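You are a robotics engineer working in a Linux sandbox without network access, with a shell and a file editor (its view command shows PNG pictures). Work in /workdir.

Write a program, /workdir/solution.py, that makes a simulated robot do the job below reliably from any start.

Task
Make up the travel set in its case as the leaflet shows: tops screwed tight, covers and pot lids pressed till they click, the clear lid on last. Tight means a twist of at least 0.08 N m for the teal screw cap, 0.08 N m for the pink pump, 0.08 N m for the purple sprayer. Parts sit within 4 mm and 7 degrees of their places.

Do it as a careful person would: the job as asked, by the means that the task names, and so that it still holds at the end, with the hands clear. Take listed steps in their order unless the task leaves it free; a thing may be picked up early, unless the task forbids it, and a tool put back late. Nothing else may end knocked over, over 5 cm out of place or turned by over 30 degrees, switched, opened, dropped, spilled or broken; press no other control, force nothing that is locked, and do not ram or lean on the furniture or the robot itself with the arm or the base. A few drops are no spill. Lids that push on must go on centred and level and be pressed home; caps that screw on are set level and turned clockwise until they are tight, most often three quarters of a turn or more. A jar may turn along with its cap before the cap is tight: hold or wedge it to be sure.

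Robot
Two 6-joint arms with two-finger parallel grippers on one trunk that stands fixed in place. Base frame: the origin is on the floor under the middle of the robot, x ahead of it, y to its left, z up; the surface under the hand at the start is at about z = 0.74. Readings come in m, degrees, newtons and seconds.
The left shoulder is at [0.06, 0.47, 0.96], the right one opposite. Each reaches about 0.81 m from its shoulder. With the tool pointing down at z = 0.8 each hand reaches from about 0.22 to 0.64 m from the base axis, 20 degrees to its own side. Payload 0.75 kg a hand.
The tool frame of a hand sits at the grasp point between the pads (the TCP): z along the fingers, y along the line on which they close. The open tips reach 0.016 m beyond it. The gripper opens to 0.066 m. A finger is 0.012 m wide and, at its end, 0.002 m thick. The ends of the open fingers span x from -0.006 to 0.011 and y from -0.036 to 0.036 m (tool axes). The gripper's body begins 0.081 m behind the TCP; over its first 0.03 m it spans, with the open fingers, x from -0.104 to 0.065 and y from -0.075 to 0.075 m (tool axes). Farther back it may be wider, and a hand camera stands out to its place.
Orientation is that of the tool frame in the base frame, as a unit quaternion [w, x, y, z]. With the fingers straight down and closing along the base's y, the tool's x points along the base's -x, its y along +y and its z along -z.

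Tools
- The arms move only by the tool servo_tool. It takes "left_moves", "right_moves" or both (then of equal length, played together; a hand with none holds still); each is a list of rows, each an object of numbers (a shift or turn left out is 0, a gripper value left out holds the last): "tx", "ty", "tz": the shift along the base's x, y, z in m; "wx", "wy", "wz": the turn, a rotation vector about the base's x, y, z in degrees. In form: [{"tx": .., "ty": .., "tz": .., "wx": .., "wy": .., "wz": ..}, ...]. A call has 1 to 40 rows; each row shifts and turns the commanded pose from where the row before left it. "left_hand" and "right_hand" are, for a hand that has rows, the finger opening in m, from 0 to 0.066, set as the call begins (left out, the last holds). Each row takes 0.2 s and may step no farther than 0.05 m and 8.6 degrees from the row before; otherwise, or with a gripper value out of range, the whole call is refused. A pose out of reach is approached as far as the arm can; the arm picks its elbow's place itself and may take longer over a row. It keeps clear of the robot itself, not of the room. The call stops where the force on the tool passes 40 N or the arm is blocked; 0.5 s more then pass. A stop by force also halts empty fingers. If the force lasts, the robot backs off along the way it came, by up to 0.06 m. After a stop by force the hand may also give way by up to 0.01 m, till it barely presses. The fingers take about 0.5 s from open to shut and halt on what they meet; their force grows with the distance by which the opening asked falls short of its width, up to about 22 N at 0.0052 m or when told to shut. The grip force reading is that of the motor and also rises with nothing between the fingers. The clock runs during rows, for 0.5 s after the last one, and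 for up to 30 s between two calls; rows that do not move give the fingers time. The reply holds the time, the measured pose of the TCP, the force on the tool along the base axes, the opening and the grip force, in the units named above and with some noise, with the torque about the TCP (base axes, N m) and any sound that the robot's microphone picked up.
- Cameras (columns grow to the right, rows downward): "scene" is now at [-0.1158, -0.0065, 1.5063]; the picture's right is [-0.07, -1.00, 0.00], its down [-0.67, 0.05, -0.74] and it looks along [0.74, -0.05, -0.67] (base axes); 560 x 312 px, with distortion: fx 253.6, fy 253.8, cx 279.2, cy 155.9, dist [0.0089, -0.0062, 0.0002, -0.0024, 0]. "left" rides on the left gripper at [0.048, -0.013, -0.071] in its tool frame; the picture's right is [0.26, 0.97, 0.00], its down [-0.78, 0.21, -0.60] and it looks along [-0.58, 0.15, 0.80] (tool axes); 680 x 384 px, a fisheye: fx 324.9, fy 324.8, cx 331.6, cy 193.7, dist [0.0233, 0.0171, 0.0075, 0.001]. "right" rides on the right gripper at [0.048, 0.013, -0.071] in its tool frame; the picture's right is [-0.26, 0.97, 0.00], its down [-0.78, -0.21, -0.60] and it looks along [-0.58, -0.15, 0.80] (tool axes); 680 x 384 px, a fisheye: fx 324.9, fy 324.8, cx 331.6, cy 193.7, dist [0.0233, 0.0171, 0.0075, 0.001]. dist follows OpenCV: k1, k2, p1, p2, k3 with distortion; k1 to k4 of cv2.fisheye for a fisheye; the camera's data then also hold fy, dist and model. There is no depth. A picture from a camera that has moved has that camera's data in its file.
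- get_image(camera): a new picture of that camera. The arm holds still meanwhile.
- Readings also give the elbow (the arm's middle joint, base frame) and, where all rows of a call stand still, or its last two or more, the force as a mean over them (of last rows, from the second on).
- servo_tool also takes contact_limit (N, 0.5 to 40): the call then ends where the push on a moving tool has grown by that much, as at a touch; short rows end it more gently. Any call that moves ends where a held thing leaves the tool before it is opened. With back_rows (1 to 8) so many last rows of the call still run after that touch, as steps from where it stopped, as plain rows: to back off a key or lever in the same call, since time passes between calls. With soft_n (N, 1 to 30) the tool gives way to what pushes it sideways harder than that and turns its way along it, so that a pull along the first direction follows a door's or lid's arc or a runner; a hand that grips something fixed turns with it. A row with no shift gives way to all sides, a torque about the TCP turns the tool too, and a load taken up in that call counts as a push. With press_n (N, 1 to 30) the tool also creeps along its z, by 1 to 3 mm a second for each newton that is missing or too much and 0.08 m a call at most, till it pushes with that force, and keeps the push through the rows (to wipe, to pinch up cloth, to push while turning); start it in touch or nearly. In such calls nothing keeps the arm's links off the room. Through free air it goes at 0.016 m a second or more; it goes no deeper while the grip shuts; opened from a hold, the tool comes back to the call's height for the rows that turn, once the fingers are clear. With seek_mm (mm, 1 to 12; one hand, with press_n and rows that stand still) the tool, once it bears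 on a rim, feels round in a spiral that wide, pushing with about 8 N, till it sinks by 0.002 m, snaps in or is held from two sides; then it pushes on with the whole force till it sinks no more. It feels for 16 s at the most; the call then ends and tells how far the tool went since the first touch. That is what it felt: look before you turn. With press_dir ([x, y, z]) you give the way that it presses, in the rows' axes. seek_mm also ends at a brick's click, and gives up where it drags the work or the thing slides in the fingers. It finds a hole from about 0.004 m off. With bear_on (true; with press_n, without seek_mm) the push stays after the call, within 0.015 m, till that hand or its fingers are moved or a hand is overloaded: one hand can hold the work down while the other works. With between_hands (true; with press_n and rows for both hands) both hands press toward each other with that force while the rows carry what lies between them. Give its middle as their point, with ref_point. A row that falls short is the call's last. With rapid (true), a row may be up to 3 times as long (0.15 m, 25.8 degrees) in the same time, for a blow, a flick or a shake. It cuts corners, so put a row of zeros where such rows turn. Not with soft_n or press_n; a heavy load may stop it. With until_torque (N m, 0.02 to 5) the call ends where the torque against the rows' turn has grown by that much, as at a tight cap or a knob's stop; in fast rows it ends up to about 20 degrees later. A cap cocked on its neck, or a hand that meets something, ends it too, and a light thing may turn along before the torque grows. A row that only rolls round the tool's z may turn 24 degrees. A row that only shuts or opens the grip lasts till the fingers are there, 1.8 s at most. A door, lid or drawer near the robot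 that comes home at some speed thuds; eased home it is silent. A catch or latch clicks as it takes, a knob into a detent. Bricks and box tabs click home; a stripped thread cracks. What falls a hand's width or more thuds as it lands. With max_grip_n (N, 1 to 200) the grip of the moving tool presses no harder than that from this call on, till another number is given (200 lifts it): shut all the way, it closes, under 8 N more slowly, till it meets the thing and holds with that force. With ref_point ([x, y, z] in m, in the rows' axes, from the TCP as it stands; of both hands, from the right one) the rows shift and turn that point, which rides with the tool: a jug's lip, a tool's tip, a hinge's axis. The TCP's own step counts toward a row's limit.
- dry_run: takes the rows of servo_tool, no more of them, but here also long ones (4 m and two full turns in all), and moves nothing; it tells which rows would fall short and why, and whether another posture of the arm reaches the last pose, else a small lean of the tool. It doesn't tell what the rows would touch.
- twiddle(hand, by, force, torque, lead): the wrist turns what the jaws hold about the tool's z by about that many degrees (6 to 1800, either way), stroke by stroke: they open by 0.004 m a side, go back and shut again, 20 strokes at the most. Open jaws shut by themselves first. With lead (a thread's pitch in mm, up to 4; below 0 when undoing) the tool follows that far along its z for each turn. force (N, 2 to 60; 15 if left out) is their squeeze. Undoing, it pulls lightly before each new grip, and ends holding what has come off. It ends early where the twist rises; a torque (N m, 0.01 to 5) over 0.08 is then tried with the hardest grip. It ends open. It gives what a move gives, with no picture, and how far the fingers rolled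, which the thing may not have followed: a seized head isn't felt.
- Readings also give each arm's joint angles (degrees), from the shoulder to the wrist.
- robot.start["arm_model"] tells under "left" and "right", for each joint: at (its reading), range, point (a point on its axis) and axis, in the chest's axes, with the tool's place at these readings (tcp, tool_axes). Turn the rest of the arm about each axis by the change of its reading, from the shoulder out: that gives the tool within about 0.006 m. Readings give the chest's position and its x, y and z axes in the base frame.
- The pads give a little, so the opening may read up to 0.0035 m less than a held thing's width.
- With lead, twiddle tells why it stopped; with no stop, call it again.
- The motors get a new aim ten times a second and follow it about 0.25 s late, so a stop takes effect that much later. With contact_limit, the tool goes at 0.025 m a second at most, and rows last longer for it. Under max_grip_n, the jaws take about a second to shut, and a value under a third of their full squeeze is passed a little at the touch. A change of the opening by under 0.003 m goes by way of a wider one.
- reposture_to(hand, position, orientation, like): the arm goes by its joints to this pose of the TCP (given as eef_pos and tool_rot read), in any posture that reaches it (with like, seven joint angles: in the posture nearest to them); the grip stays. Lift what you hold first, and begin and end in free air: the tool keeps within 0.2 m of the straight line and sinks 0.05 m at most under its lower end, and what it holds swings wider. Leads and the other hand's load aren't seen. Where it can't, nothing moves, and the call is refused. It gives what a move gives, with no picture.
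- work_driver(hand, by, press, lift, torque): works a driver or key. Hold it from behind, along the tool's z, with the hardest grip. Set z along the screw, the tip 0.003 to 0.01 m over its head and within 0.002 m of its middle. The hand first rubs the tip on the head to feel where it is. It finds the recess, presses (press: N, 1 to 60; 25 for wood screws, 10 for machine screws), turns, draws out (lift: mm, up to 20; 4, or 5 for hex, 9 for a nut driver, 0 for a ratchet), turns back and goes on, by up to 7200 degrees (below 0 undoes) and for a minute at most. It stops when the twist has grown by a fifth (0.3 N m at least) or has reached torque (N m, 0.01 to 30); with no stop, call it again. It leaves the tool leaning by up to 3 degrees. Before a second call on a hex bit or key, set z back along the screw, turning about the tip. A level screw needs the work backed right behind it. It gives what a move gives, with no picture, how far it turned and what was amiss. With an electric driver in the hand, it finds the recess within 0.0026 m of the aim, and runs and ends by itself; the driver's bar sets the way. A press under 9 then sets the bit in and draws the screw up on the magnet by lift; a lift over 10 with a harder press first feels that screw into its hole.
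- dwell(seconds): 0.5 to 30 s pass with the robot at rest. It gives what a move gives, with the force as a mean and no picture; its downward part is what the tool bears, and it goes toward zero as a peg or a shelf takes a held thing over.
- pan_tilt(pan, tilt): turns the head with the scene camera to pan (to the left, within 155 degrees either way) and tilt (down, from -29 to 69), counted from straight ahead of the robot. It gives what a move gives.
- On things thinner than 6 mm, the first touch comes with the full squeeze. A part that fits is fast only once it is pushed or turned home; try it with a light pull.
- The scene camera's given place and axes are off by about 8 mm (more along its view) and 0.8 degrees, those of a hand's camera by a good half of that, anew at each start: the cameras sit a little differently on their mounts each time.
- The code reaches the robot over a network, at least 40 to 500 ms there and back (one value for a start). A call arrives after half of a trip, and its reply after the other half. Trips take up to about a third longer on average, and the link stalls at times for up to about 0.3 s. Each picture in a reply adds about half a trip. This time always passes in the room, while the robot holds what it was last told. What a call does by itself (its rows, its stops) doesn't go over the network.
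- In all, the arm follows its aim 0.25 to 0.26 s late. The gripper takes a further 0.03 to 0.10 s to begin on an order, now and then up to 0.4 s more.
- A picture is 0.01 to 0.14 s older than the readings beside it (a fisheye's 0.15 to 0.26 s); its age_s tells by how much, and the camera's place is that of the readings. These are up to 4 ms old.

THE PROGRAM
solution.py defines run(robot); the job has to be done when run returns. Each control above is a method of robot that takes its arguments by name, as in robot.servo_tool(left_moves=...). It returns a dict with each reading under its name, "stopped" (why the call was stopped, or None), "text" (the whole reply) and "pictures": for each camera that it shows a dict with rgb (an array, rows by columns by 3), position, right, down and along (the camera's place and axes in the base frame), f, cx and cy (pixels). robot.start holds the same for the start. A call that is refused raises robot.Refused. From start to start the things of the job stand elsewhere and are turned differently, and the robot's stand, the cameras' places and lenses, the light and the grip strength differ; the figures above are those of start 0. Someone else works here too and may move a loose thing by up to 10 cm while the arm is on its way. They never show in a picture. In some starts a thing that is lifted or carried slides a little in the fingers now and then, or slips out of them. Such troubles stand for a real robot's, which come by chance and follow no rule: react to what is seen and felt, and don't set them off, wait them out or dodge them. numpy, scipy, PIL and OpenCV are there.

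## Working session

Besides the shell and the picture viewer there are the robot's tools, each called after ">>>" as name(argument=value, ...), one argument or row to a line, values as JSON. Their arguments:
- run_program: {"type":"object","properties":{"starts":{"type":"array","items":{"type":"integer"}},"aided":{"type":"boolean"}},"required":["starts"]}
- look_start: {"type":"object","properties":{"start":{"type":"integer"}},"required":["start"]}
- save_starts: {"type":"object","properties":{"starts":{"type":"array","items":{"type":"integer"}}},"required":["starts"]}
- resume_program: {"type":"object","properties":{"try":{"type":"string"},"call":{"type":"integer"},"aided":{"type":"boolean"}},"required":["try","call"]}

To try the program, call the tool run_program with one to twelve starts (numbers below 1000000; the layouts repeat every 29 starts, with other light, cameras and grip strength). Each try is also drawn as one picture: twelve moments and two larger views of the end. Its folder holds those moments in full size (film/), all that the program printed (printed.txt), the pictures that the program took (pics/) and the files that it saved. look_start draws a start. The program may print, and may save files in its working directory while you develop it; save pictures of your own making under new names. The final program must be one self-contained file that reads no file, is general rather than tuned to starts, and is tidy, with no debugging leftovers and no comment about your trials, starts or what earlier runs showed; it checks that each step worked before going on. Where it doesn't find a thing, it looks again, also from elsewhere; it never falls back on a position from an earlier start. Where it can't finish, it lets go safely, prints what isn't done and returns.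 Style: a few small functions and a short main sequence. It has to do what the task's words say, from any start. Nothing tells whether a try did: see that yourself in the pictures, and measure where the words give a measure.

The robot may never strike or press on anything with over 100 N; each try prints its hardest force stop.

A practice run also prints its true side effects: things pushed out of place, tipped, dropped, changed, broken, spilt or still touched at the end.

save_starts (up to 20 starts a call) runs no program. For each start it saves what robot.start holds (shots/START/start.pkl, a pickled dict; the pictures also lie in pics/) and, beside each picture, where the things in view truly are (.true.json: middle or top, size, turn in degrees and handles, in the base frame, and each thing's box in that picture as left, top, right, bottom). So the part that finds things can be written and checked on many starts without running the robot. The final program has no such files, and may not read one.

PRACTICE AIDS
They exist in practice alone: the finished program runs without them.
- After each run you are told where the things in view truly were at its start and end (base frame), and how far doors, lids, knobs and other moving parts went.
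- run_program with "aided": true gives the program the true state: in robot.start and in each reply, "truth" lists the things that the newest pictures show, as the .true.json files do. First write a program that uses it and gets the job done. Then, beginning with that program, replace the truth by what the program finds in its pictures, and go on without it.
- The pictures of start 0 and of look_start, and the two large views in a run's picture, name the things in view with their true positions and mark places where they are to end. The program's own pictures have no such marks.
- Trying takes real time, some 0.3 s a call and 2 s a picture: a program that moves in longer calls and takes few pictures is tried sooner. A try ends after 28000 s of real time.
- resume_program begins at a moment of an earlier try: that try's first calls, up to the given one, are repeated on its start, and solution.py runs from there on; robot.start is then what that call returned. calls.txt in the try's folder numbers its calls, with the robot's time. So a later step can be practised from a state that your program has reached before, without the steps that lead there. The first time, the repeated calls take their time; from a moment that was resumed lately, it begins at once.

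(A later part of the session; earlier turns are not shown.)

```bash
cd /workdir; cat src/70_plan.py src/80_look.py
```

```text
# ---------------------------------------------------------------- planning

HANDLING = 5  # the cost of picking a part up once more
AWKWARD = 24  # above this cost it is worth looking for another way
HAND_CORNERS = HAND_BODY[ConvexHull(HAND_BODY).vertices]
STAR = np.r_[np.eye(3), -np.eye(3)]


def arm_points(arm, tool, opening):
    """Points on the hand, the lower forearm and the elbow."""
    q, wrist = arm.joints_for(tool), carry(tool, (0, 0, -HAND_LENGTH))
    elbow = carry(arm.base @ spin(arm.sense * q[0]) @ pitch(q[1]), ELBOW)
    forearm = np.linspace(wrist, elbow, 10)[1:5, None] + 36 * STAR
    return np.r_[carry(tool, hand_points(opening)), forearm.reshape(-1, 3), elbow + STAR * (100, 100, 0)]


def crowding(gaps):
    return np.where(gaps < 1.5, np.inf, (np.maximum(12 - gaps, 0) / 4) ** 2)


def approach_gaps(scene, arm, part, tool, opening):
    """How near the arm comes to the things about, at some stations on its way to the part."""
    for back, width in ((0, opening), (20, opening), (45, opening), (90, OPEN)):
        yield scene.gaps(arm_points(arm, tool @ rise(-back), width), [part], 12)


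def bad_record(part, tools):
    """The cost of poses like those that have failed."""
    return sum(6 * (norm(tools[:, :, 3] - failure[:, 3], axis=1) < 120) * (norm((tools - failure)[:, :, :3], axis=(1, 2)) < 0.9)
               for failure in part.failures)


def lean_of(tools):
    return tilt(-tools[..., :3, 2])


class Site:
    """A place at which a part is taken up or set down, with the cost of each arm's each hold there.

    The costs leave out the things round about until they are checked."""

    def __init__(self, scene, arms, part, place, lift=12, cost=0):
        self.scene, self.arms, self.part, self.checked = scene, arms, part, set()
        self.grips, holds = part.kind.holds
        self.tools = (place if part.kind.period else place @ spin(heading(place[2]))) @ holds
        self.costs = np.full((len(arms),) + holds.shape[:2], np.inf)
        usable = np.nonzero(lean_of(self.tools) < 76)
        tools = self.tools[usable]
        corners = np.array([np.r_[HAND_CORNERS, finger_corners(grip.opening)] for grip in self.grips])[usable[0]]
        headroom = scene.headroom(corners @ tools[:, :3, :3].transpose(0, 2, 1) + tools[:, None, :3, 3], 2)
        cost = cost + np.array([grip.cost for grip in self.grips])[usable[0]] + (lean_of(tools) / 30) ** 2 + crowding(3 * headroom + 2)
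        cost += bad_record(part, tools)
        for costs, arm in zip(self.costs, arms):
            costs[usable] = cost + np.max([arm.strain(poses) for poses in (tools, rise(lift) @ tools, tools @ rise(-40))], axis=0)

    def best(self, way):
        """The index of the cheapest hold among those of one arm that come to the same."""
        arm, way = np.unravel_index(way, self.costs.shape[:2])
        return arm, way, self.costs[arm, way].argmin()

    def check(self, index):
        arm, tool, opening = self.arms[index[0]], self.tools[index[1:]], self.grips[index[1]].opening
        extra = 0
        for gaps in approach_gaps(self.scene, arm, self.part, tool, opening):
            extra = max(extra, crowding(gaps).sum())
            if extra == np.inf:
                break
        self.costs[index] += extra
        self.checked.add(index)


@dataclass
class Transfer:
    part: Part
    arm: Arm
    grip: Grip
    hold: np.ndarray  # the tool's pose on the part
    goal: np.ndarray  # the part's pose afterwards
    final: bool
    cost: float


def roomy_spots(scene, part, shunned):
    """A few handy spots on the board with room for the part."""
    radius = part.kind.bodies[0].radius
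    spots = carry(scene.board, np.mgrid[-140:141:20, -360:361:20, 0:1].reshape(3, -1).T)
    spots = spots[scene.floor(spots, -radius) == FELT]
    room = np.array([scene.gaps(np.array([spot + (0, 0, 10)]), [part], radius + 70).min() for spot in spots])
    for point in shunned:
        room -= np.maximum(radius + 110 - norm(spots - point, axis=1), 0)
    return [spots[np.argmax(room - 0.25 * norm(spots - (370, y, FELT), axis=1))] for y in (0, 220, -220)]


def stages(scene, arms, part, shunned):
    """Sites at which the part can be set down for a new grip."""
    kind = part.kind
    rolls = (0, 90, 180, 270) if kind is BOTTLE else (0,)
    rests = [(0, yaw, 0) for yaw in range(0, kind.period or 1, 30)]
    rests += [(angle, yaw, roll) for angle in kind.tilts[1:2] for yaw in range(0, 360, 45) for roll in rolls]
    for spot, (angle, yaw, roll) in itertools.product(roomy_spots(scene, part, shunned), rests):
        place = kind.resting(spot, angle, yaw) @ spin(roll)
        if angle in kind.tilts and scene.gaps(carry(place, kind.skin), [part]).min() > 8:
            yield Site(scene, arms, part, place, cost=angle / 90)


def plan_route(scene, arms, part, shunned=()):
    """The first move on the cheapest route to the part's seat, or None. If spots are shunned, it is a move away from them."""
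    source = Site(scene, arms, part, part.place)
    while source.costs.min() < np.inf and source.best(source.costs.min(axis=2).argmin()) not in source.checked:
        source.check(source.best(source.costs.min(axis=2).argmin()))
    if source.costs.min() == np.inf:
        return None
    sites = [source, Site(scene, arms, part, scene.case @ part.seat, part.kind.lead + 6), *stages(scene, arms, part, shunned)]
    costs = np.array([site.costs.min(axis=2).ravel() for site in sites])
    links = np.array([(costs + row).min(axis=1) for row in costs]) + HANDLING
    while True:
        links[:2, :2] += np.inf if shunned else 0
        totals, following = dijkstra(links, indices=1, return_predecessors=True)
        if totals[0] == np.inf:
            return None
        holds, here = [], 0
        while here != 1:
            way = np.argmin(costs[here] + costs[following[here]])
            holds += [(at, sites[at].best(way)) for at in (here, following[here])]
            here = following[here]
        unchecked = [(at, index) for at, index in holds if index not in sites[at].checked]
        if not unchecked:
            (_, taken), (at, left) = holds[:2]
            hold = inv(part.place) @ source.tools[taken[1:]]
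            return Transfer(part, arms[taken[0]], source.grips[taken[1]], hold, sites[at].tools[left[1:]] @ inv(hold), at == 1, totals[0])
        for at, index in unchecked:
            sites[at].check(index)
            costs[at] = sites[at].costs.min(axis=2).ravel()
            links[at] = links[:, at] = (costs + costs[at]).min(axis=1) + HANDLING


def cost_of(transfer):
    return transfer.cost if transfer else np.inf


def pinch_costs(scene, arm, part, holds, count):
    """Cost, pose on the part and grip for so many of the poses as pinch it with the fingertips."""
    holds, widths, squareness = part.kind.pinched(holds)
    tools = part.place @ holds
    costs = np.where((squareness > 0.88) & (widths < 55), 50 * (1 - squareness), np.inf)
    costs += arm.strain(tools) / 2 + (lean_of(tools) / 45) ** 2 + bad_record(part, tools)
    for k in np.nonzero(costs < np.inf)[0][:count]:
        grip = Grip(0, round(widths[k]), play=8)
        hand = carry(holds[k], hand_points(grip.opening))
        lacks = [3 - scene.headroom(carry(part.place, hand)), 3 - min(solid.gap(hand, 3) for solid in part.kind.bodies)]
        if max(lacks) < 3:
            lacks.append(2.4 - 0.3 * min(map(min, approach_gaps(scene, arm, part, tools[k], grip.opening))))
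            yield costs[k] + np.sum(np.maximum(lacks, 0) ** 2), holds[k], grip


def best_pinch(scene, arm, part):
    """Searches among all poses of the tool, at random and ever more closely round the best."""
    random, holds = np.random.default_rng(0), np.tile(np.eye(4), (30000, 1, 1))
    holds[:, :3, :3] = Rotation.random(len(holds), random_state=0).as_matrix()
    holds[:, :3, 3] = random.uniform(*random.choice([(body.low, body.high) for body in part.kind.bodies], len(holds)).transpose(1, 0, 2))
    holds = holds @ pose(-PINCH)
    holds = holds[(lean_of(part.place @ holds) < 70) & (arm.strain(part.place @ holds) < np.inf)]
    best = sorted(pinch_costs(scene, arm, part, holds, 500), key=first) if len(holds) else []
    for spread in (3, 2, 2, 1, 1, 0.5) if best else ():
        changes = [pose(PINCH + change[:3], 2.5 * change[3:]) @ pose(-PINCH) for change in random.normal(0, spread, (800, 6))]
        holds = random.choice([hold for _, hold, _ in best[:8]], len(changes)) @ changes
        best = sorted([*best, *pinch_costs(scene, arm, part, holds, 100)], key=first)
    return best[0] if best else (np.inf, None, None)


def plan_fetch(scene, arms, part, shunned):
    """A move that gets the part out of a tight corner with whatever hold the fingertips can get, or None."""
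    cost, hold, grip, arm = min(((*best_pinch(scene, arm, part), arm) for arm in arms), key=first)
    if cost > AWKWARD:
        return None
    options = []
    for spot, yaw in itertools.product(roomy_spots(scene, part, shunned), range(0, 360, 30)):
        turned = spin(yaw) @ pose(-part.middle) @ part.place
        goal = pose(spot) @ rise(1 - carry(turned, part.kind.corners)[:, 2].min()) @ turned
        gaps = [scene.gaps(carry(goal, part.kind.skin), [part]) - 5, *approach_gaps(scene, arm, part, goal @ hold, grip.opening)]
        options.append((arm.strain(goal @ hold) + max(crowding(each).sum() for each in gaps) + abs(goal[1, 3]) / 200, goal))
    extra, goal = min(options, key=first)
    with part.supposed_at(goal):
        cost += extra + 2 * HANDLING + cost_of(plan_route(scene, arms, part))
    return Transfer(part, arm, grip, hold, goal, False, cost) if cost < np.inf else None


def plan_transfer(scene, arms, part, shunned=()):
    route = plan_route(scene, arms, part, shunned)
    return route if cost_of(route) < AWKWARD else min(route, plan_fetch(scene, arms, part, shunned), key=cost_of)


def plan_step(scene, arms, part, shunned=()):
    """The part's next move, or that of another which had better be out of its way first."""
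    best, spots = plan_transfer(scene, arms, part, shunned), [part.middle, (scene.case @ part.seat)[:3, 3]]
    least = cost_of(best)
    for other in scene.parts:
        loose = other is not part and other.place is not None and not other.seated
        if least > AWKWARD and loose and np.any(norm(other.middle - spots, axis=1) < other.kind.bodies[0].radius + np.array([110, 50])):
            with other.supposed_at(None):
                helps = cost_of(plan_transfer(scene, arms, part, shunned)) + 2 * HANDLING < least
            aside = plan_transfer(scene, arms, other, spots) if helps else None
            if aside:
                with other.supposed_at(aside.goal):
                    cost = cost_of(plan_transfer(scene, arms, part, shunned)) + 2 * HANDLING
                best, least = (aside, cost) if cost < least else (best, least)
    return best


def plan_rescue(scene, arms, part):
    """A move for a part that would be hard to get at once the earlier ones stand in the case, or None."""
    later = scene.at_turn_of(part)
    cost = cost_of(plan_transfer(later, arms, part)) if norm(part.middle - scene.case[:3, 3]) < 220 else 0
    later.parts = later.parts[later.parts.index(part):]
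    if cost > AWKWARD and cost_of(plan_transfer(later, arms, part)) + 2 * HANDLING <= cost:
        return plan_step(scene, arms, part, [part.middle])
    return None


def plan_stroke(scene, arms, part):
    """The arm, and its tool's poses on the seated top, for the longest clockwise stroke."""
    strokes = []
    for arm, lean in itertools.product(arms, range(0, 51, 10)):
        holds = np.array([hold_at(14, bearing, lean) for bearing in range(450, -90, -6)])
        joints, strains = arm.joints_for(part.place @ holds), arm.strain(part.place @ holds)
        run = []
        for k, tool in enumerate(part.place @ holds):
            free = strains[k] < 4 and scene.gaps(arm_points(arm, tool, 42), [part]).min() > 5
            run = run[-27:] + [k] if free and np.abs(joints[k] - joints[k - 1]).max() < 20 else []
            strokes.append((len(run) - lean / 10 - strains[run].sum() / 4, arm, holds[run]))
    _, arm, holds = max(strokes, key=first)
    if len(holds) < 4:
        raise Trouble(f"no room to turn the {part.name}")
    return arm, holds


def plan_path(scene, arm, tool, load=None, held=None):
    """Joint angles that lead up, over everything and down to the pose."""
    ends = arm.tool_at(arm.goal), tool

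    def clear(q):
        here = arm.tool_at(q)
        points = arm_points(arm, here, OPEN)
        return scene.clear(np.r_[points, carry(here @ held, load.kind.skin)] if load else points, [load], 15)

    for height in range(800, 1101, 20):
        tops = [arm.raised(end, max(0, height - end[2, 3])) for end in ends]
        start, end = np.clip([arm.joints_for(top) for top in tops], JOINT_LOW - 2, JOINT_HIGH + 2)
        if all(map(clear, np.linspace(start, end, 2 + int(np.abs((end - start) / (2, 3, 3, 6, 6, 10)).max())))):
            break
    up, down = arm.line(ends[0], tops[0], 45)[:-1], arm.line(tops[1], tool, 45)
    return (up + [start] if height > ends[0][2, 3] else []) + [end] + (down if height > tool[2, 3] else [])


def plan_view(scene, arms, working, target, offset):
    """The arm and its pose that put a camera nearest to the offset from the target, looking at it."""
    options = []
    for arm, drawn in itertools.product(arms, range(0, 400, 25)):
        inward = (arm.shoulder - target - offset) * (1, 1, 0)
        eye = target + offset + drawn * (np.sign(norm(inward) - 300) * unit(inward) + (0, 0, 0.3))
        aimed = hand_pose(eye, heading(target - eye), tilt(eye - target))
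        tools = np.array([aimed @ spin(roll) @ pitch(27) @ pose(-arm.mount[:3, 3]) for roll in range(0, 360, 20)])
        costs = drawn / 25 + arm.strain(tools) / 2 + np.abs(arm.joints_for(tools) - arm.goal).max(axis=1) / 100 + 3 * (arm is not working)
        options += [(cost, arm, tool) for cost, tool in zip(costs, tools) if cost < np.inf]
    for _, arm, tool in sorted(options, key=first):
        if scene.clear(arm_points(arm, tool, OPEN), (), 25):
            return arm, tool
    raise Trouble("no place to look from")


# ---------------------------------------------------------------- moving about and looking

class Scout:
    """Moves the arms about the table, one at a time, and finds the things on it."""

    def __init__(self, robot, parts):
        self.robot, self.parts, self.arms = robot, parts, [Arm(robot, side) for side in ("left", "right")]
        self.arm = self.arms[0]  # the one at work
        self.scene, self.load, self.held = None, None, None  # the part in its hand, and that part's pose from the tool

    def travel(self, arm, tool, **options):
        if arm is not self.arm:
            self.withdraw()
        self.arm = arm
        arm.move(*plan_path(self.scene, arm, tool, self.load, self.held), pace=36 if self.load else 48, **options)
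        arm.reckon_aim()

    def withdraw(self):
        self.travel(self.arm, self.arm.rest)

    def look_at(self, target, offset, arms=None):
        """Takes a camera to about that offset from the target."""
        self.travel(*plan_view(self.scene, arms or self.arms, self.arm, target, offset), opening=OPEN, rest=2)

    def look_round(self, target, yaw=0):
        views = []
        for side in range(4):
            self.look_at(target, carry(spin(yaw + 90 * side), (120, 0, 200)))
            views.append(self.arm.look())
        return views

    def overview(self):
        picture = self.robot.get_image(camera="scene")["pictures"]["scene"]
        return View(picture, camera_pose(picture))

    def find_case(self):
        """Sets up the scene from the head's camera. Returns the picture."""
        for arm in self.arms:
            arm.move(arm.joints_for(arm.rest))
        for pan, down in ((0, 52), (12, 48), (-12, 48), (0, 42)):
            self.robot.pan_tilt(pan=pan, tilt=down)
            view = self.overview()
            likeness, case = spot_case(view)
            if likeness > 0.5:
                self.scene, view.balance = Scene(case, spot_sheet(view, case), self.parts), colour_balance([view], case)
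                return view
        raise Trouble("the case is not to be seen")

    def sweep(self, arm, shift=0):
        """Takes a camera over that arm's half of the table, and yields at each stop."""
        for row, x in enumerate((190, 30, -130)):
            for y in (100, 270, 440)[::(-1) ** row]:
                self.look_at(carry(self.scene.board, (x - shift, -arm.sense * (y + shift), 0)), (0, arm.sense * shift, 310))
                yield

    def get_bearings(self):
        """Finds the case, calibrates both arms by it and takes stock of the table."""
        overview, calibrations = self.find_case(), {}
        for arm in self.arms:
            self.travel(arm, arm.rest)
            calibrations[arm] = calibrate(arm, self.scene)
        for arm in reversed(self.arms):
            for _ in self.sweep(arm):
                calibrations[self.arm].sight_case()
        views = [view for calibration in calibrations.values() for view in calibration.views]
        self.scene.fit_sheet(views)
        self.take_stock(views + [overview])

    def take_stock(self, views):
        """Tells the missing parts in the pictures, with a closer look at whatever is unclear."""
        scene = self.scene
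        for colour in HUES:
            recognise(scene, colour, views)
        for colour in HUES:
            for spot in itertools.islice(leads(scene, views, colour), 3):
                if scene.lacks(colour):
                    views += self.look_round(spot)
                    recognise(scene, colour, views)
        for part in scene.parts:
            if part.place is not None and part.doubtful:
                views += self.look_round(part.middle, heading(part.place[:, 0 if abs(part.place[2, 2]) > 0.7 else 2]))
                part.lose()
                recognise(scene, part.colour, views)
                part.doubtful = False

    def search(self, part):
        """Looks for a part where it was last, then all over the table."""
        views = []
        if part.place is None and part.last_seen is not None:
            views += self.look_round(part.last_seen)
            if norm(part.last_seen[:2] - (self.scene.case @ part.seat)[:2, 3]) < 25:
                part.place = seen_on_seat(self.scene, part, views)
            self.take_stock(views)
        for shift, arm in itertools.product((0, 70), sorted(self.arms, key=lambda arm: arm is not self.arm)):
            if part.place is None:
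                views += [self.arm.look() for _ in self.sweep(arm, shift)]
                self.take_stock(views)
        if part.place is None:
            raise Trouble(f"the {part.name} is not to be found")
```

```bash
cd /workdir; cat src/10_geometry.py src/60_scene.py
```

```text
"""Makes up the travel set in its case, in the leaflet's order.

Lengths are in mm and angles in degrees; poses are 4x4 matrices. The arms' readings are
calibrated against the case first, so that cameras and fingers share one accurate frame.
"""
import itertools
import re
from contextlib import contextmanager, suppress
from copy import copy
from dataclasses import dataclass, replace
from functools import cached_property, lru_cache
from operator import itemgetter

import cv2
import numpy as np
from numpy.linalg import inv, norm
from scipy import ndimage
from scipy.sparse.csgraph import dijkstra
from scipy.spatial import ConvexHull
from scipy.spatial.transform import Rotation

first = itemgetter(0)


class Trouble(Exception):
    """A step did not work out."""


# ---------------------------------------------------------------- geometry

def pose(shift=(0, 0, 0), turn=(0, 0, 0)):
    matrix = np.eye(4)
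    matrix[:3, :3] = cv2.Rodrigues(np.radians(np.array(turn, float)))[0]
    matrix[:3, 3] = shift
    return matrix


def spin(angle):
    return pose(turn=(0, 0, angle))


def pitch(angle):
    return pose(turn=(0, angle, 0))


def rise(height):
    return pose((0, 0, height))


def twist(matrix):
    """Shift and rotation vector of a pose."""
    turn = cv2.Rodrigues(np.ascontiguousarray(matrix[:3, :3]))[0].ravel()
    return np.r_[matrix[:3, 3], np.degrees(turn)]


def nudged(matrix, change):
    """The pose shifted, and turned about its own origin, along the outer axes."""
    result = pose(matrix[:3, 3] + change[:3], change[3:6])
    result[:3, :3] = result[:3, :3] @ matrix[:3, :3]
    return result


def difference(goal, start):
    """The change that nudges start to goal."""
    return np.r_[goal[:3, 3] - start[:3, 3], twist(goal @ inv(start))[3:]]


def carry(matrix, points):
    return np.asarray(points) @ matrix[:3, :3].T + matrix[:3, 3]


def local(matrix, points):
    """The points as seen from the pose."""
    return (points - matrix[:3, 3]) @ matrix[:3, :3]


def unit(vectors):
    return vectors / (norm(vectors, axis=-1, keepdims=True) + 1e-12)


def heading(vector):
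    return np.degrees(np.arctan2(vector[..., 1], vector[..., 0]))


def tilt(vector):
    """Angle from straight up."""
    return np.degrees(np.arctan2(norm(vector[..., :2], axis=-1), vector[..., 2]))


def solve(residual, spread, start=None, scale=np.inf, rounds=4):
    """Robust Gauss-Newton with a prior of the given spread about zero.

    Returns the solution, its residuals and its information matrix."""
    prior = np.diag(1 / np.square(np.array(spread, float)))
    x = np.zeros(len(spread)) if start is None else start
    for _ in range(rounds):
        error = residual(x)
        slopes = np.array([(residual(x + step) - error) / 0.01 for step in np.eye(len(x)) * 0.01])
        weighted = slopes / (1 + (error / scale) ** 2)
        information = weighted @ slopes.T + prior
        x = x - np.linalg.solve(information, weighted @ error + prior @ x)
    return x, residual(x), information


# ---------------------------------------------------------------- what is where

class Scene:
    """What is known of the things on the table."""

    def __init__(self, case, sheet, parts):
        self.case, self.sheet, self.parts = case, sheet, parts
        self.board = case @ pose((-40, 0, FELT - DECK))

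    @property
    def missing(self):
        return [part for part in self.parts if part.place is None]

    def lacks(self, colour):
        return [part for part in self.missing if part.colour == colour]

    def move_case(self, case):
        self.case = pose(np.r_[case[:2, 3], DECK], (0, 0, heading(case[:, 0])))
        for part in self.parts:
            part.place = self.case @ part.seat if part.seated else part.place

    def at_turn_of(self, part):
        """The scene as it will be when the steps before the part's are done."""
        scene, step = copy(self), self.parts.index(part)
        scene.parts = [replace(other, place=self.case @ other.seat) for other in self.parts[:step]] + self.parts[step:]
        return scene

    def furniture(self):
        return [(self.board, solid) for solid in FIXTURES] + [(self.sheet, SHEET_BODY), (np.eye(4), TRUNK)]

    def bodies(self, but=()):
        """Pose and solid of everything that stands on the table."""
        things = [(part.place, solid) for part in self.parts if part.place is not None and part not in but for solid in part.kind.bodies]
        return things + [(self.case, solid) for solid in CASE_BODIES if solid not in but] + self.furniture()

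    def floor(self, points, margin=0):
        """The height of the table or the board under the points."""
        on_board = np.all(np.abs(local(self.board, points)[..., :2]) < np.add(BOARD_HALVES, margin), axis=-1)
        return np.where(on_board, FELT, TABLE)

    def headroom(self, points, margin=0):
        return (points[..., 2] - self.floor(points, margin)).min(axis=-1)

    def gaps(self, points, but=(), far=20):
        """How near the points come to each of the things about them."""
        low, high, gaps = points.min(axis=0), points.max(axis=0), [far]
        for place, solid in self.bodies(but):
            middle = carry(place, solid.middle)
            if norm(middle - np.clip(middle, low, high)) < solid.radius + far:
                gaps.append(solid.gap(local(place, points), far))
        return np.array(gaps)

    def clear(self, points, but, margin):
        """Whether the points keep off everything, and stay above whatever has not been found."""
        unseen = max([part.kind.bodies[-1].high[2] for part in self.missing], default=0)
        return points[:, 2].min() > FELT + unseen + margin and self.gaps(points, but, margin).min() >= margin

    def in_sight(self, view, points, but):
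        return view.shows(view.project(points)) & (view.first_met(points, self.bodies(but)) > 1)

    def standing_out(self, view, part, points, white):
        """Which points of a part's outline show, and against something of another colour."""
        kin = [(other.place, solid) for other in self.parts if other is not part and other.colour == part.colour
               and other.place is not None for solid in other.kind.solids if not solid.shade]
        alike = np.where(white, view.first_met(points, [(self.case, CASE_BODIES[0]), (self.sheet, SHEET_BODY)]), view.first_met(points, kin))
        nearest = view.first_met(points, self.bodies([part]))
        return (nearest > 1) & ((alike > nearest) | np.isinf(alike))

    def fit_case(self, view, guess, spread, reaches):
        edges = CASE_EDGES[self.in_sight(view, carry(self.case, CASE_EDGES[:, 0]), CASE_BODIES + self.parts[-1:])]
        return fit_edges(lambda place, reach: [view.match(place, edges, view.whiteness, reach, 4)], guess, spread, reaches)

    def fit_sheet(self, views):
        views = sorted(views, key=lambda view: -view.shows(view.project(carry(self.sheet, SHEET_EDGES[:, 0]))).sum())[:6]
        self.sheet = fit_edges(lambda place, reach: [view.match(place, SHEET_EDGES, view.whiteness, reach, 8) for view in views],
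                               self.sheet, (20, 20, 0.01, 0.01, 0.01, 3), (20, 12, 6, 3)).place

    def fit(self, part, views, guess, spread, reaches, pivot=None):
        """Fits a part's pose to the pictures. The spread holds for the pivot's frame, else for its middle."""
        pivot = pose(carry(guess, part.kind.middle)) if pivot is None else pivot

        def find(place, reach):
            matches = []
            for view in views:
                solids, edges = zip(*view.contours(place, part.kind.solids))
                counts = [len(own) for own in edges]
                white = np.repeat([solid.shade > 0 for solid in solids], counts)
                seen = self.standing_out(view, part, carry(place, np.concatenate(edges)[:, 0]), white)
                zoom = max(1, np.sqrt(300 / norm(view.eye - pivot[:3, 3])))
                for solid, own, shown in zip(solids, edges, np.split(seen, np.cumsum(counts))):
                    image = solid.shade * view.whiteness if solid.shade else view.purity(part.colour)
                    matches.append(view.match(place, own[shown], image, reach, 2, zoom))
            return matches

        fit = fit_edges(find, guess, spread, reaches, pivot, bleed=0.4)
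        if not part.kind.period:
            fit.place = fit.place @ spin(-twist(inv(guess) @ fit.place)[5])
        return fit

    def rests_near(self, kind, place):
        """The poses much like this one in which a part lies flat on the table, the board or the case."""
        up, corners = place[2, :3], carry(place, kind.corners)
        side = 90 * np.round(heading(up) / 90) if kind is BOTTLE else heading(up)
        levels = {self.floor(corners, 3).max(), self.floor(corners, -3).min(), DECK}
        for angle, level in itertools.product(kind.tilts, levels):
            turn = Rotation.align_vectors([up], [(spin(side) @ pitch(angle))[:3, 2]])[0].as_rotvec()
            flat = place @ pose(kind.middle, np.degrees(turn)) @ pose(-kind.middle)
            hover = carry(flat, kind.corners)[:, 2].min() - level
            if norm(turn) < 0.5 and abs(hover) < 11:
                yield rise(-hover) @ flat

    def fit_resting(self, part, views, guess, reaches):
        """Fits a part that rests somewhere: flat, unless the pictures clearly speak against that."""
        free = self.fit(part, views, guess, (8, 8, 5 if len(views) > 2 else 0.3, 8, 8, 15), reaches)
        flat = [self.fit(part, views, place, (5, 5, 0.01, 0.01, 0.01, 4), (5,) + reaches[-2:])
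                for place in self.rests_near(part.kind, free.place) if free.share > 0.4]
        return max([free] + flat, key=lambda fit: fit.share - 0.07 * (fit is free))


def spot_sheet(view, case):
    """The pose behind the case at which the leaflet's outline stands out most."""
    shifts, trials = np.mgrid[110:260:4, -160:220:4, 0:1].reshape(3, -1).T[:, None], []
    for yaw in range(-16, 17, 2):
        place = case @ pose((0, 0, TABLE - DECK), (0, 0, yaw))
        inside, outside = (sample(view.whiteness, view.project(carry(place, SHEET_EDGES[:, 0] + step * SHEET_EDGES[:, 2]) + shifts))
                           for step in (-8, 8))
        scores = (inside - outside).mean(axis=1)
        trials.append((scores.max(), pose(shifts[scores.argmax(), 0]) @ place))
    return max(trials, key=first)[1]


# ---------------------------------------------------------------- telling the parts

def blobs(scene, views, colour):
    """The patches of a colour that no known thing accounts for, the largest first."""
    known = [carry(part.place, solid.points) for part in scene.parts if part.colour == colour and part.place is not None
             for solid in part.kind.solids if solid.shade < 1]
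    if colour in CASE_MARKS:
        known.append(carry(scene.case @ pose(CASE_MARKS[colour] + (0,)), ring(0, 8, 18, 0)))
    found = []
    for view in views:
        mask = view.patches(colour) & ~view.hidden
        for points in known:
            mask &= ~view.cover(points, 3)
        mask = cv2.morphologyEx(mask.astype(np.uint8), cv2.MORPH_OPEN, np.ones((3, 3)))
        for blob in cv2.findContours(mask, cv2.RETR_EXTERNAL, cv2.CHAIN_APPROX_SIMPLE)[0]:
            if cv2.contourArea(blob) > (150 if view.fisheye else 15):
                feet = view.on_level(blob, TABLE)
                printed = any(solid.met(local(place, view.eye), local(place, feet), 3).max() < 1 for place, solid in scene.furniture())
                if (colour == "navy" or not printed) and scene.floor(spot_of(view, blob[:, 0], colour), 220) == FELT:
                    found.append((view, blob[:, 0]))
    return sorted(found, key=lambda pair: -cv2.contourArea(pair[1]))


def spot_of(view, blob, colour):
    """About where the thing that a blob shows is."""
    return view.on_level(blob.mean(axis=0), FELT + (CLEAR_LID.middle[2] if colour == "navy" else 20))[0]


def leads(scene, views, colour):
    """Spots worth a closer look for the missing parts of a colour, the likeliest first."""
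    found = blobs(scene, views, colour) if scene.lacks(colour) else []
    spots = np.array([spot_of(view, blob, colour) for view, blob in found])
    weights = np.array([1 + 3 * any(guesses(scene, part.kind, *pair) for part in scene.lacks(colour)) for pair in found])
    while weights.any():
        near = norm(spots - spots[:, None], axis=2) < 50
        best = np.argmax(near @ weights + weights)
        weights[near[best]] = 0
        yield spots[best]


def guesses(scene, kind, view, blob):
    """The resting poses whose silhouettes are most like the blob."""
    corner, size = np.reshape(cv2.boundingRect(blob), (2, 2)) + [[-20], [40]]
    wanted = cv2.fillPoly(np.zeros(size[::-1], np.uint8), [blob - corner], 1)
    middle, trials = np.argwhere(wanted).mean(axis=0)[::-1] + corner, []
    for angle in kind.tilts:
        rest = kind.resting((0, 0, 0), angle, 0)
        height = carry(rest, kind.middle)[2]
        on_case = CASE_BODIES[0].gap(local(scene.case, view.on_level(middle, DECK + height)) - (0, 0, height + 1)) < 0
        level = DECK if on_case else scene.floor(view.on_level(middle, FELT + height)[0])
        spot = view.on_level(middle, level + height)[0] - (0, 0, height)
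        for yaw in range(0, 360 if angle % 180 else {BOTTLE: 90, CLEAR_LID: 180}.get(kind, 1), 15 if angle else 6):
            place, drawn = pose(spot, (0, 0, yaw)) @ rest, np.zeros_like(wanted)
            for solid in kind.solids[:1 if kind.shell else 2]:
                pixels = np.round(view.project(carry(place, solid.points)) - corner)
                cv2.fillConvexPoly(drawn, cv2.convexHull(pixels.astype(np.int32)), 1)
            trials.append((np.sum(drawn & wanted) / np.sum(drawn | wanted), place))
    chosen, least = [], max(0.66, max(trials, key=first)[0] - 0.14)
    for likeness, place in sorted(trials, key=first, reverse=True):
        if likeness > least and all(place[:3, 2] @ other[:3, 2] < 0.5 for _, other in chosen):
            chosen.append((likeness, place))
    return chosen[:5]


def witnesses(scene, part, views, place):
    """The nearest few pictures that would show the part at that place."""
    middle = carry(place, [part.kind.middle])
    nearest = sorted((view for view in views if view.fisheye), key=lambda view: norm(view.eye - middle))
    return list(itertools.islice((view for view in nearest if scene.in_sight(view, middle, [part])[0]), 4))


def explain(scene, parts, views, view, blob):
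    """Fits of the parts to a blob, the likeliest tried first, till one is convincing."""
    trials = [(likeness, guess, part) for part in parts for likeness, guess in guesses(scene, part.kind, view, blob)]
    for _, guess, part in sorted(trials, key=first, reverse=True):
        nearest = witnesses(scene, part, views, guess)
        if len(nearest) > 1:
            fit = scene.fit_resting(part, nearest, guess, (12, 8, 5, 3, 3))
            yield fit, part
            if fit.share > 0.93:
                return


def recognise(scene, colour, views):
    """Looks for the missing parts of a colour in the pictures and notes the poses of those that show."""
    parts, finds = scene.lacks(colour), []
    for view, blob in blobs(scene, views, colour) if parts else ():
        sure = {part: view.project(carry(fit.place, part.kind.middle)) for fit, part in finds if fit.share > 0.85}
        if all(cv2.pointPolygonTest(blob, pixel, True) < -3 for pixel in sure.values()) and len(finds) < 40:
            finds += explain(scene, [part for part in parts if part not in sure], views, view, blob)
    for fit, part in sorted(finds, key=lambda find: -find[0].share):
        if part.place is None and fit.share > 0.65 and scene.gaps(carry(fit.place, [part.kind.middle]), CASE_BODIES).min() > 5:
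            place, lead = likeliest_way_round(scene, part, views, fit.place)
            part.place = scene.fit_resting(part, witnesses(scene, part, views, place), place, (5, 3, 2)).place
            part.doubtful = lead < 0.4 or fit.share < 0.8


def seen_on_seat(scene, part, views):
    """The part's pose if the pictures show it on its seat, else None."""
    seat = scene.case @ part.seat @ rise(0 if part.fast else part.kind.slack)
    fit = surest(lambda reaches: scene.fit(part, views, seat, (2, 2, 3, 3, 3, 2), reaches))
    if fit.share < 0.7 or fit.count < 20 * len(views) or norm(fit.place[:3, 3] - seat[:3, 3]) > 4:
        return None
    return likeliest_way_round(scene, part, views, fit.place)[0] if part.kind is BOTTLE else fit.place


def label_clue(scene, part, view, place):
    """Above zero if the bottle's label shows on the side where this pose has it, below if that is plain."""
    face = place @ pose((17.4, 0, 45))
    points, eye = carry(face, np.mgrid[0:1, -8:9:4, -8:9:4].reshape(3, -1).T), local(face, view.eye)
    if unit(eye)[0] < 0.3 or norm(eye) > 450 or not scene.in_sight(view, points, [part]).all():
        return 0
    return 0.5 - np.mean(view.saturation(part.colour, points) > 1.8 * HUES[part.colour][3])


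def mouth_clue(scene, part, view, place):
    """Above zero if a round part's upper end looks as it should at this pose: open for a pot, else closed."""
    radius, _, length = part.kind.solids[-1].high
    top = place @ rise(length)
    inside, rim = (np.concatenate([ring(0, *[share * radius] * 3) for share in shares]) for shares in ((0.3, 0.6), (0.87,)))
    eye = local(top, view.eye)
    if unit(eye)[2] < 0.3 or norm(eye) > 450 or scene.in_sight(view, carry(top, inside), [part]).mean() < 0.9:
        return 0
    middle, edge, bottom = (sample(view.brightness, view.project(points)[None]) + 1
                            for points in (carry(top, inside), carry(top, rim), carry(place, inside)))
    if part.kind is not COVER:
        closed = np.percentile(middle, 20) / np.median(edge) / 0.72
    elif abs(place[2, 2]) > 0.7:  # a cover is see-through: its closed end catches the light, and its mouth is paler
        closed = np.median(middle) / np.sqrt(np.median(bottom) * np.median(edge))
    else:
        near, far = (np.median(view.saturation(part.colour, carry(end, inside))) + 0.01 for end in (top, place))
        closed = near / far / 1.13
    return np.clip(np.log(closed), -0.35, 0.35) * (-1 if part.kind is POT else 1) * unit(eye)[2] * 400 / max(norm(eye), 200)


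def likeliest_way_round(scene, part, views, place):
    """Of the poses with the same outline, the one that the pictures speak for, and its lead over the next."""
    if part.kind in (PUMP, CLEAR_LID):
        return place, 1
    if part.kind is BOTTLE:
        clue, places = label_clue, [place @ spin(90 * side) for side in range(4)]
    else:
        clue, places = mouth_clue, [place, place @ part.kind.turned_over]
    clues = [0.1 * place[2, 2] + sum(clue(scene, part, view, place) for view in views) for place in places]
    return places[np.argmax(clues)], np.diff(np.sort(clues))[-1]
```

```bash
cd /workdir; cat src/20_things.py
```

```text
# ---------------------------------------------------------------- shapes

TABLE, FELT, DECK = 740.0, 748.0, 780.0  # heights of the table, the board and the case's white top


def outline(half_x, half_y, radius=0, at=(0, 0, 0), step=3.0, inward=False):
    """Edges (rows of point, tangent, outward) round a level rectangle with rounded corners."""
    rows = []
    for quarter, signs in enumerate(((1, 1), (-1, 1), (-1, -1), (1, -1))):
        corner = np.r_[np.multiply(signs, (half_x - radius, half_y - radius)), 0] + at
        side = 2 * ((half_y if quarter % 2 else half_x) - radius)
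        arc, straight = (np.arange(0.5, round(n / step)) / max(1, round(n / step)) for n in (1.57 * radius, side))
        for turned, gone in [(t, 0) for t in arc] + [(1, t) for t in straight]:
            outward, tangent = spin(90 * (quarter + turned))[:3, :2].T
            rows.append((corner + radius * outward + gone * side * tangent, tangent, -outward if inward else outward))
    return np.array(rows)


def segment(start, end, outward, count):
    return np.array([(point, unit(np.subtract(end, start)), outward) for point in np.linspace(start, end, count)])


class Solid:
    """A convex body. Its shade is 1 if it is white, -1 if it is dark and 0 if it has its part's colour."""

    def __init__(self, points, shade=0):
        self.points, self.shade = np.array(points, float), shade
        self.hull = ConvexHull(self.points)
        planes = np.unique(self.hull.equations.round(4), axis=0)
        self.normals, self.offsets = planes[:, :3], planes[:, 3]
        self.low, self.high = self.points.min(axis=0), self.points.max(axis=0)
        self.middle, self.radius = (self.low + self.high) / 2, norm(self.high - self.low) / 2

    def gap(self, points, far=20):
        """How near the nearest of the points comes."""
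        near = points[np.all((points > self.low - far) & (points < self.high + far), axis=1)]
        return (near @ self.normals.T + self.offsets).max(axis=1).min(initial=far)

    def met(self, eye, points, margin):
        """At what share of their length the lines from the eye to the points enter the body (inf if never)."""
        lines, shares = points - eye, np.full(len(points), np.inf)
        near = norm(self.middle - eye) ** 2 - (unit(lines) @ (self.middle - eye)) ** 2 < (self.radius + 1) ** 2
        rates = lines[near] @ self.normals.T + 1e-12
        crossings = (margin - self.normals @ eye - self.offsets) / rates
        enter, leave = np.where(rates < 0, crossings, 0).max(axis=1), np.where(rates > 0, crossings, np.inf).min(axis=1)
        shares[near] = np.where(enter < leave, enter, np.inf)
        return shares

    def exits(self, points, ways):
        """How far on lines through the points leave the body (-inf if they miss it), and how squarely."""
        rates = ways @ self.normals.T + 1e-12
        crossings = -(points @ self.normals.T + self.offsets) / rates
        enter, leave = np.where(rates < 0, crossings, -np.inf).max(axis=1), np.where(rates > 0, crossings, np.inf)
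        face = np.arange(len(points)), leave.argmin(axis=1)
        return np.where(enter < leave[face], leave[face], -np.inf), rates[face]

    def contour(self, eye, step):
        """The edges that bound the body as the eye sees it."""
        rays = self.points - eye
        local = rays @ np.linalg.svd(unit(rays).mean(axis=0)[None])[2].T
        ring = self.points[cv2.convexHull((local[:, 1:] / local[:, :1]).astype(np.float32), returnPoints=False)[:, 0]]
        sides = np.roll(ring, -1, axis=0) - ring
        ends = np.cumsum(norm(sides, axis=1))
        stations = np.arange(step / 2, ends[-1], step)
        index = np.searchsorted(ends, stations)
        tangents = unit(sides[index])
        points = ring[index] + sides[index] + tangents * (stations - ends[index])[:, None]
        return np.stack([points, tangents, unit(points - points.mean(axis=0))], axis=1)

    def skin(self, step):
        """Points spread over the surface."""
        weights = np.array([(a, b, 24 - a - b) for a in range(25) for b in range(25 - a)]) / 24
        points = np.concatenate(weights @ self.points[self.hull.simplices])
        points = points[np.argsort(-norm(points - points.mean(axis=0), axis=1))]
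        return points[np.unique(np.floor(points / step), axis=0, return_index=True)[1]]


def ring(height, half_x, half_y, radius):
    angles = np.radians(np.add.outer((0, 90, 180, 270), np.linspace(0.01, 89.99, 10))).ravel()
    spokes = np.c_[np.cos(angles), np.sin(angles)]
    return np.c_[np.sign(spokes) * (half_x - radius, half_y - radius) + radius * spokes, np.full(40, height)]


def loft(*rings, shade=0):
    return Solid(np.concatenate([ring(*measures) for measures in rings]), shade)


def drum(radius, bottom, top, shade=0):
    return loft((bottom, radius, radius, radius), (top, radius, radius, radius), shade=shade)


def box(*spans):
    return Solid(list(itertools.product(*spans)))


def rims(half_x, half_y, height):
    """The bright beads round the clear lid."""
    return [Solid(carry(spin(90 * side) @ pose((out, 0, height), (90, 0, 0)), drum(1.2, 6 - half, half - 6).points[::4]), 1)
            for side, (out, half) in enumerate([(half_x, half_y), (half_y, half_x)] * 2)]


OPEN, PINCH = 66.0, np.array([3.5, 0, 9])  # the widest opening; the point of the tool that holds a part


def hold_at(height, bearing, angle, back=0):
    """The tool's pose on a part, at that angle to the part's axis."""
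    return rise(height) @ spin(bearing) @ pose((-back * np.sign(angle), 0, 0), (0, 180 - angle, 0)) @ pose(-PINCH)


@dataclass
class Grip:
    """Where a part can be gripped."""
    height: float
    width: float
    step: int = 15  # between the directions from which it can be
    back: float = 0  # how far off the axis, toward the hand
    cost: float = 0
    play: float = 12  # between the open fingers

    @property
    def opening(self):
        return self.width + self.play


@dataclass(eq=False)
class Kind:
    """A sort of part. Its frame has z along its axis, from the rim that it is set down with."""
    solids: list  # what shows of it
    grips: list
    lead: float  # from this height over its seat it must go straight down
    entry: float  # at this height the close fit begins
    slack: float = 0  # this much is left to be screwed or pressed
    period: int = 0  # the turn after which it is the same; 0 if it is round
    tilts: tuple = (0, 90, 180)  # at which it can rest
    shell: list = None  # the room it takes up, if that is more than shows

    @property
    def bodies(self):
        return self.shell or self.solids

    @property
    def middle(self):
        return self.solids[0].middle

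    @property
    def turned_over(self):
        return rise(self.solids[-1].high[2]) @ pitch(180)

    @cached_property
    def corners(self):
        return np.concatenate([solid.points for solid in self.bodies])

    @cached_property
    def skin(self):
        return np.concatenate([solid.skin(max(7, solid.radius / 6)) for solid in self.bodies])

    @cached_property
    def holds(self):
        """The ways to hold it: each a grip with those poses of the tool that come to the same."""
        ways = []
        for grip, angle in itertools.product(self.grips, range(-120, 121, 10)):
            period = self.period or grip.step
            hand = carry(hold_at(grip.height, 0, angle, grip.back), hand_points(grip.opening))
            if min(solid.gap(hand) for solid in self.bodies) > 3:
                ways += [(grip, [hold_at(grip.height, bearing, angle, grip.back) for bearing in range(start, 360, period)])
                         for start in range(0, period, grip.step)]
        return [grip for grip, _ in ways], np.array([tools for _, tools in ways])

    def pinched(self, holds):
        """For any poses of the tool on it: each centred, the width between the fingertips, and how squarely they meet it."""
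        tips = np.array([(holds @ (x, 0, z, 1))[:, :3] for x, z in ((1.5, 14), (5.5, 14), (3.5, 10.5))])
        exits = np.array([[[solid.exits(tip, side * holds[:, :3, 1]) for tip in tips] for side in (1, -1)] for solid in self.bodies])
        reach, squareness = np.take_along_axis(exits, exits[None, :, :, :, :1].argmax(axis=1), 0)[0].clip(-99).transpose(2, 0, 1, 3)
        (left, right), even = reach.max(axis=1), (np.ptp(reach, axis=1) < 2.5).all(axis=0) & (reach > -99).all(axis=(0, 1))
        centred = holds.copy()
        centred[:, :3, 3] += holds[:, :3, 1] * (left - right)[:, None] / 2
        return centred, left + right, squareness.mean(axis=1).min(axis=0) * even

    def resting(self, spot, angle, yaw):
        """Its pose when it rests with its middle over the spot."""
        turned = spin(yaw) @ pitch(angle) @ pose(-self.middle)
        return pose(spot) @ rise(-carry(turned, self.corners)[:, 2].min()) @ turned


BOTTLE = Kind([loft((0, 16.6, 16.6, 5.4), (1.5, 17.4, 17.4, 6.2), (61.7, 17.4, 17.4, 6.2), (64.8, 16.4, 16.4, 6.7)),
               drum(8.7, 64.8, 84)], [Grip(50, 35, 90), Grip(77, 17.5, 30, cost=4)], 26, 26, period=360, tilts=(0, 90))
CAP = Kind([drum(12.9, 0, 17.9)], [Grip(11, 26)], 15, 15, 6)
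PUMP = Kind([drum(12.9, 0, 17.5), drum(9.6, 17.5, 24.3), drum(6.5, 30.5, 40.8, 1), drum(1.6, -47.8, 0, 1)],
            [Grip(10, 26), Grip(-14, 3.2, cost=5), Grip(-30, 3.2, cost=7)], 63, 15, 6, tilts=(88, 105))
COVER = Kind([loft((0, 12.85, 12.85, 12.85), (26, 12.85, 12.85, 12.85), (28, 11.5, 11.5, 11.5))], [Grip(17, 26)], 24, 7, 1.5)
POT = Kind([drum(19.6, 0, 30.5), drum(16.7, 30.5, 39.6)], [Grip(26.5, 39)], 14, 14)
POT_LID = Kind([drum(19.7, 0, 15.8)], [Grip(10.5, 39)], 9, 9, 1.5)
CLEAR_LID = Kind([loft((116.6, 33.8, 5.7, 3), (118.2, 34.8, 6.7, 3.8), (134.3, 34.8, 6.7, 3.8), (135.9, 33.8, 5.7, 3), shade=-1)]
                 + rims(88.5, 61.45, 114.3) + rims(88.5, 61.45, 3.3),
                 [Grip(128, 13.5, 180), Grip(128, 13.5, 180, back=22, cost=2)], 110, 16, period=180, tilts=(0,),
                 shell=[box((-90, 90), (-63, 63), (0, 116.5)), box((-35, 35), (-6.7, 6.7), (116.5, 136))])


@dataclass(eq=False)
class Part:
    name: str
    colour: str
    kind: Kind
    seat: np.ndarray  # where it belongs, in the case's frame
    base: object = None  # the part that it goes on
    place: np.ndarray = None  # where it is, if that is known
    last_seen: np.ndarray = None
    failures: tuple = ()  # poses of the tool at which its handling went wrong
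    turned: float = 0  # how far it has been screwed
    doubtful: bool = False
    seated: bool = False
    fast: bool = False  # screwed tight, clicked home or all the way down

    @property
    def middle(self):
        return carry(self.place, self.kind.middle)

    def lose(self):
        self.last_seen, self.place, self.seated, self.fast = self.middle, None, False, False

    @contextmanager
    def supposed_at(self, place):
        actual, self.place = self.place, place
        yield
        self.place = actual


def leaflet():
    """The parts in the order of the leaflet's steps. The bottles' labels face the pots."""
    square, circular = {"teal": 56, "pink": 0, "purple": -56}, {"yellow": 32, "green": -32}
    steps = [(colour, "bottle", BOTTLE, (27, y, -26)) for colour, y in square.items()]
    steps += [("teal", "screw cap", CAP, (27, 56, 43)), ("pink", "pump", PUMP, (27, 0, 43)), ("purple", "sprayer", PUMP, (27, -56, 43))]
    steps += [(colour, "cover", COVER, (27, square[colour], 60.5)) for colour in ("pink", "purple")]
    steps += [(colour, "pot", POT, (-29, y, -14)) for colour, y in circular.items()]
    steps += [(colour, "pot lid", POT_LID, (-29, y, 17)) for colour, y in circular.items()]
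    parts, topmost = [], {}
    for colour, name, kind, at in steps:
        topmost[colour] = Part(f"{colour} {name}", colour, kind, pose(at, (0, 0, 180)), topmost.get(colour))
        parts.append(topmost[colour])
    return parts + [Part("clear lid", "navy", CLEAR_LID, pose((0, 0, -16), (0, 0, 90)))]


# The case's frame: middle of its white top, x from the pots toward the bottles.
CASE_CUTOUTS = ([(18.05, 18.05, 6, (27, y, 0)) for y in (-56, 0, 56)]
                + [(3.7, 17.8, 0, (51.2, y, 0)) for y in (-56, 0, 56)]
                + [(20.2, 20.2, 20.2, (-29, y, 0)) for y in (-32, 32)]
                + [(7, 7, 0, (-29, y, 0)) for y in (-67.2, 67.2)])
CASE_EDGES = np.concatenate([outline(59.05, 86.05)] + [outline(*cutout, inward=True) for cutout in CASE_CUTOUTS])
CASE_BODIES = [box((-59, 59), (-86, 86), (-16, 0)), box((-65, 65), (-92, 92), (-32, -16))]
CASE_MARKS = {"teal": (51, 56), "pink": (51, 0), "purple": (51, -56), "yellow": (-29, 67), "green": (-29, -67)}

# In the felt board's frame: its rack, and the room to be left for the basket and the wall.
BOARD_HALVES = (155, 380)
FIXTURES = [box((94, 126), (-335, -225), (0, 54)), box((180, 420), (-660, -415), (-8, 95)), box((-300, 600), (620, 900), (-8, 700))]

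# The leaflet on its stand, from the middle of its lower edge.
SHEET_EDGES = outline(148.5, 210, at=(148.5, 0, 0), step=12) @ pitch(62.5)[:3, :3]
SHEET_BODY = Solid([(x, y, z) for x, z in ((0, 0), (137, 263), (193, 0)) for y in (-210, 210)])
TRUNK = box((-300, 130), (-560, 560), (0, 1000))


def both_fingers(points, opening):
    """Points of one finger, given from its tip's inner face, set on either side of the tool."""
    shifted = np.add(points, (0, opening / 2, 0))
    return [shifted, shifted * (1, -1, 1)]


def finger_edges(opening):
    edges = np.concatenate([segment((0, 0.08, 15.8), (7, 0.08, 15.75), (0, 0, 1), 8),
                            segment((-2.13, 0.28, 14), (-15.75, 3.98, -25), (-1, -1, 0), 20),
                            segment((8.88, 2.52, 14), (16.74, 19.52, -25), (1, 1, 0), 20)])
    edges[:, 0, 1] += opening / 2
    return np.concatenate([edges, edges * (1, -1, 1)])


FINGER = np.array([(8.5, 0, 16), (8.5, 1.7, 16), (-1.5, 0, 16), (-1.5, 1.7, 16), (19.5, 5.3, -39), (19.5, 25.6, -39),
                   (-25.5, 6.3, -52), (-25.5, 25, -52), (-20, 8, -75), (-20, 27, -75), (18, 8, -75), (18, 28, -75)])


@lru_cache(maxsize=None)
def finger_corners(opening):
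    return np.concatenate(both_fingers(FINGER, opening))


def finger_pieces(opening):
    """The fingers as convex clouds of points, in the tool's frame."""
    wedge = np.concatenate([np.linspace(a, b, 5) for a, b in itertools.combinations(FINGER, 2)])
    circle = outline(10.5, 10.5, 10.5)[:, 0]
    knuckle = np.concatenate([np.c_[circle[:, 0] + 16.5, np.full(len(circle), y), circle[:, 1] - 50] for y in (5.8, 17, 28)])
    return both_fingers(wedge, opening) + both_fingers(knuckle, opening)


# The fingers' rail, the motor, the bracket beside it and the hand's camera.
HAND_BODY = np.concatenate([solid.skin(12) for solid in (
    box((-18, 18), (-75, 75), (-97, -72)), box((-37, 22), (-28, 28), (-235, -84)), box((-128, -35), (-25, 25), (-146, -95)),
    Solid([(x, y, z) for x, z in ((20, -86), (20, -77), (50, -67), (65, -80), (56, -92)) for y in (-26, 26)]))])


@lru_cache(maxsize=None)
def hand_points(opening):
    return np.concatenate([HAND_BODY] + [Solid(piece).skin(8) for piece in finger_pieces(opening)])
```

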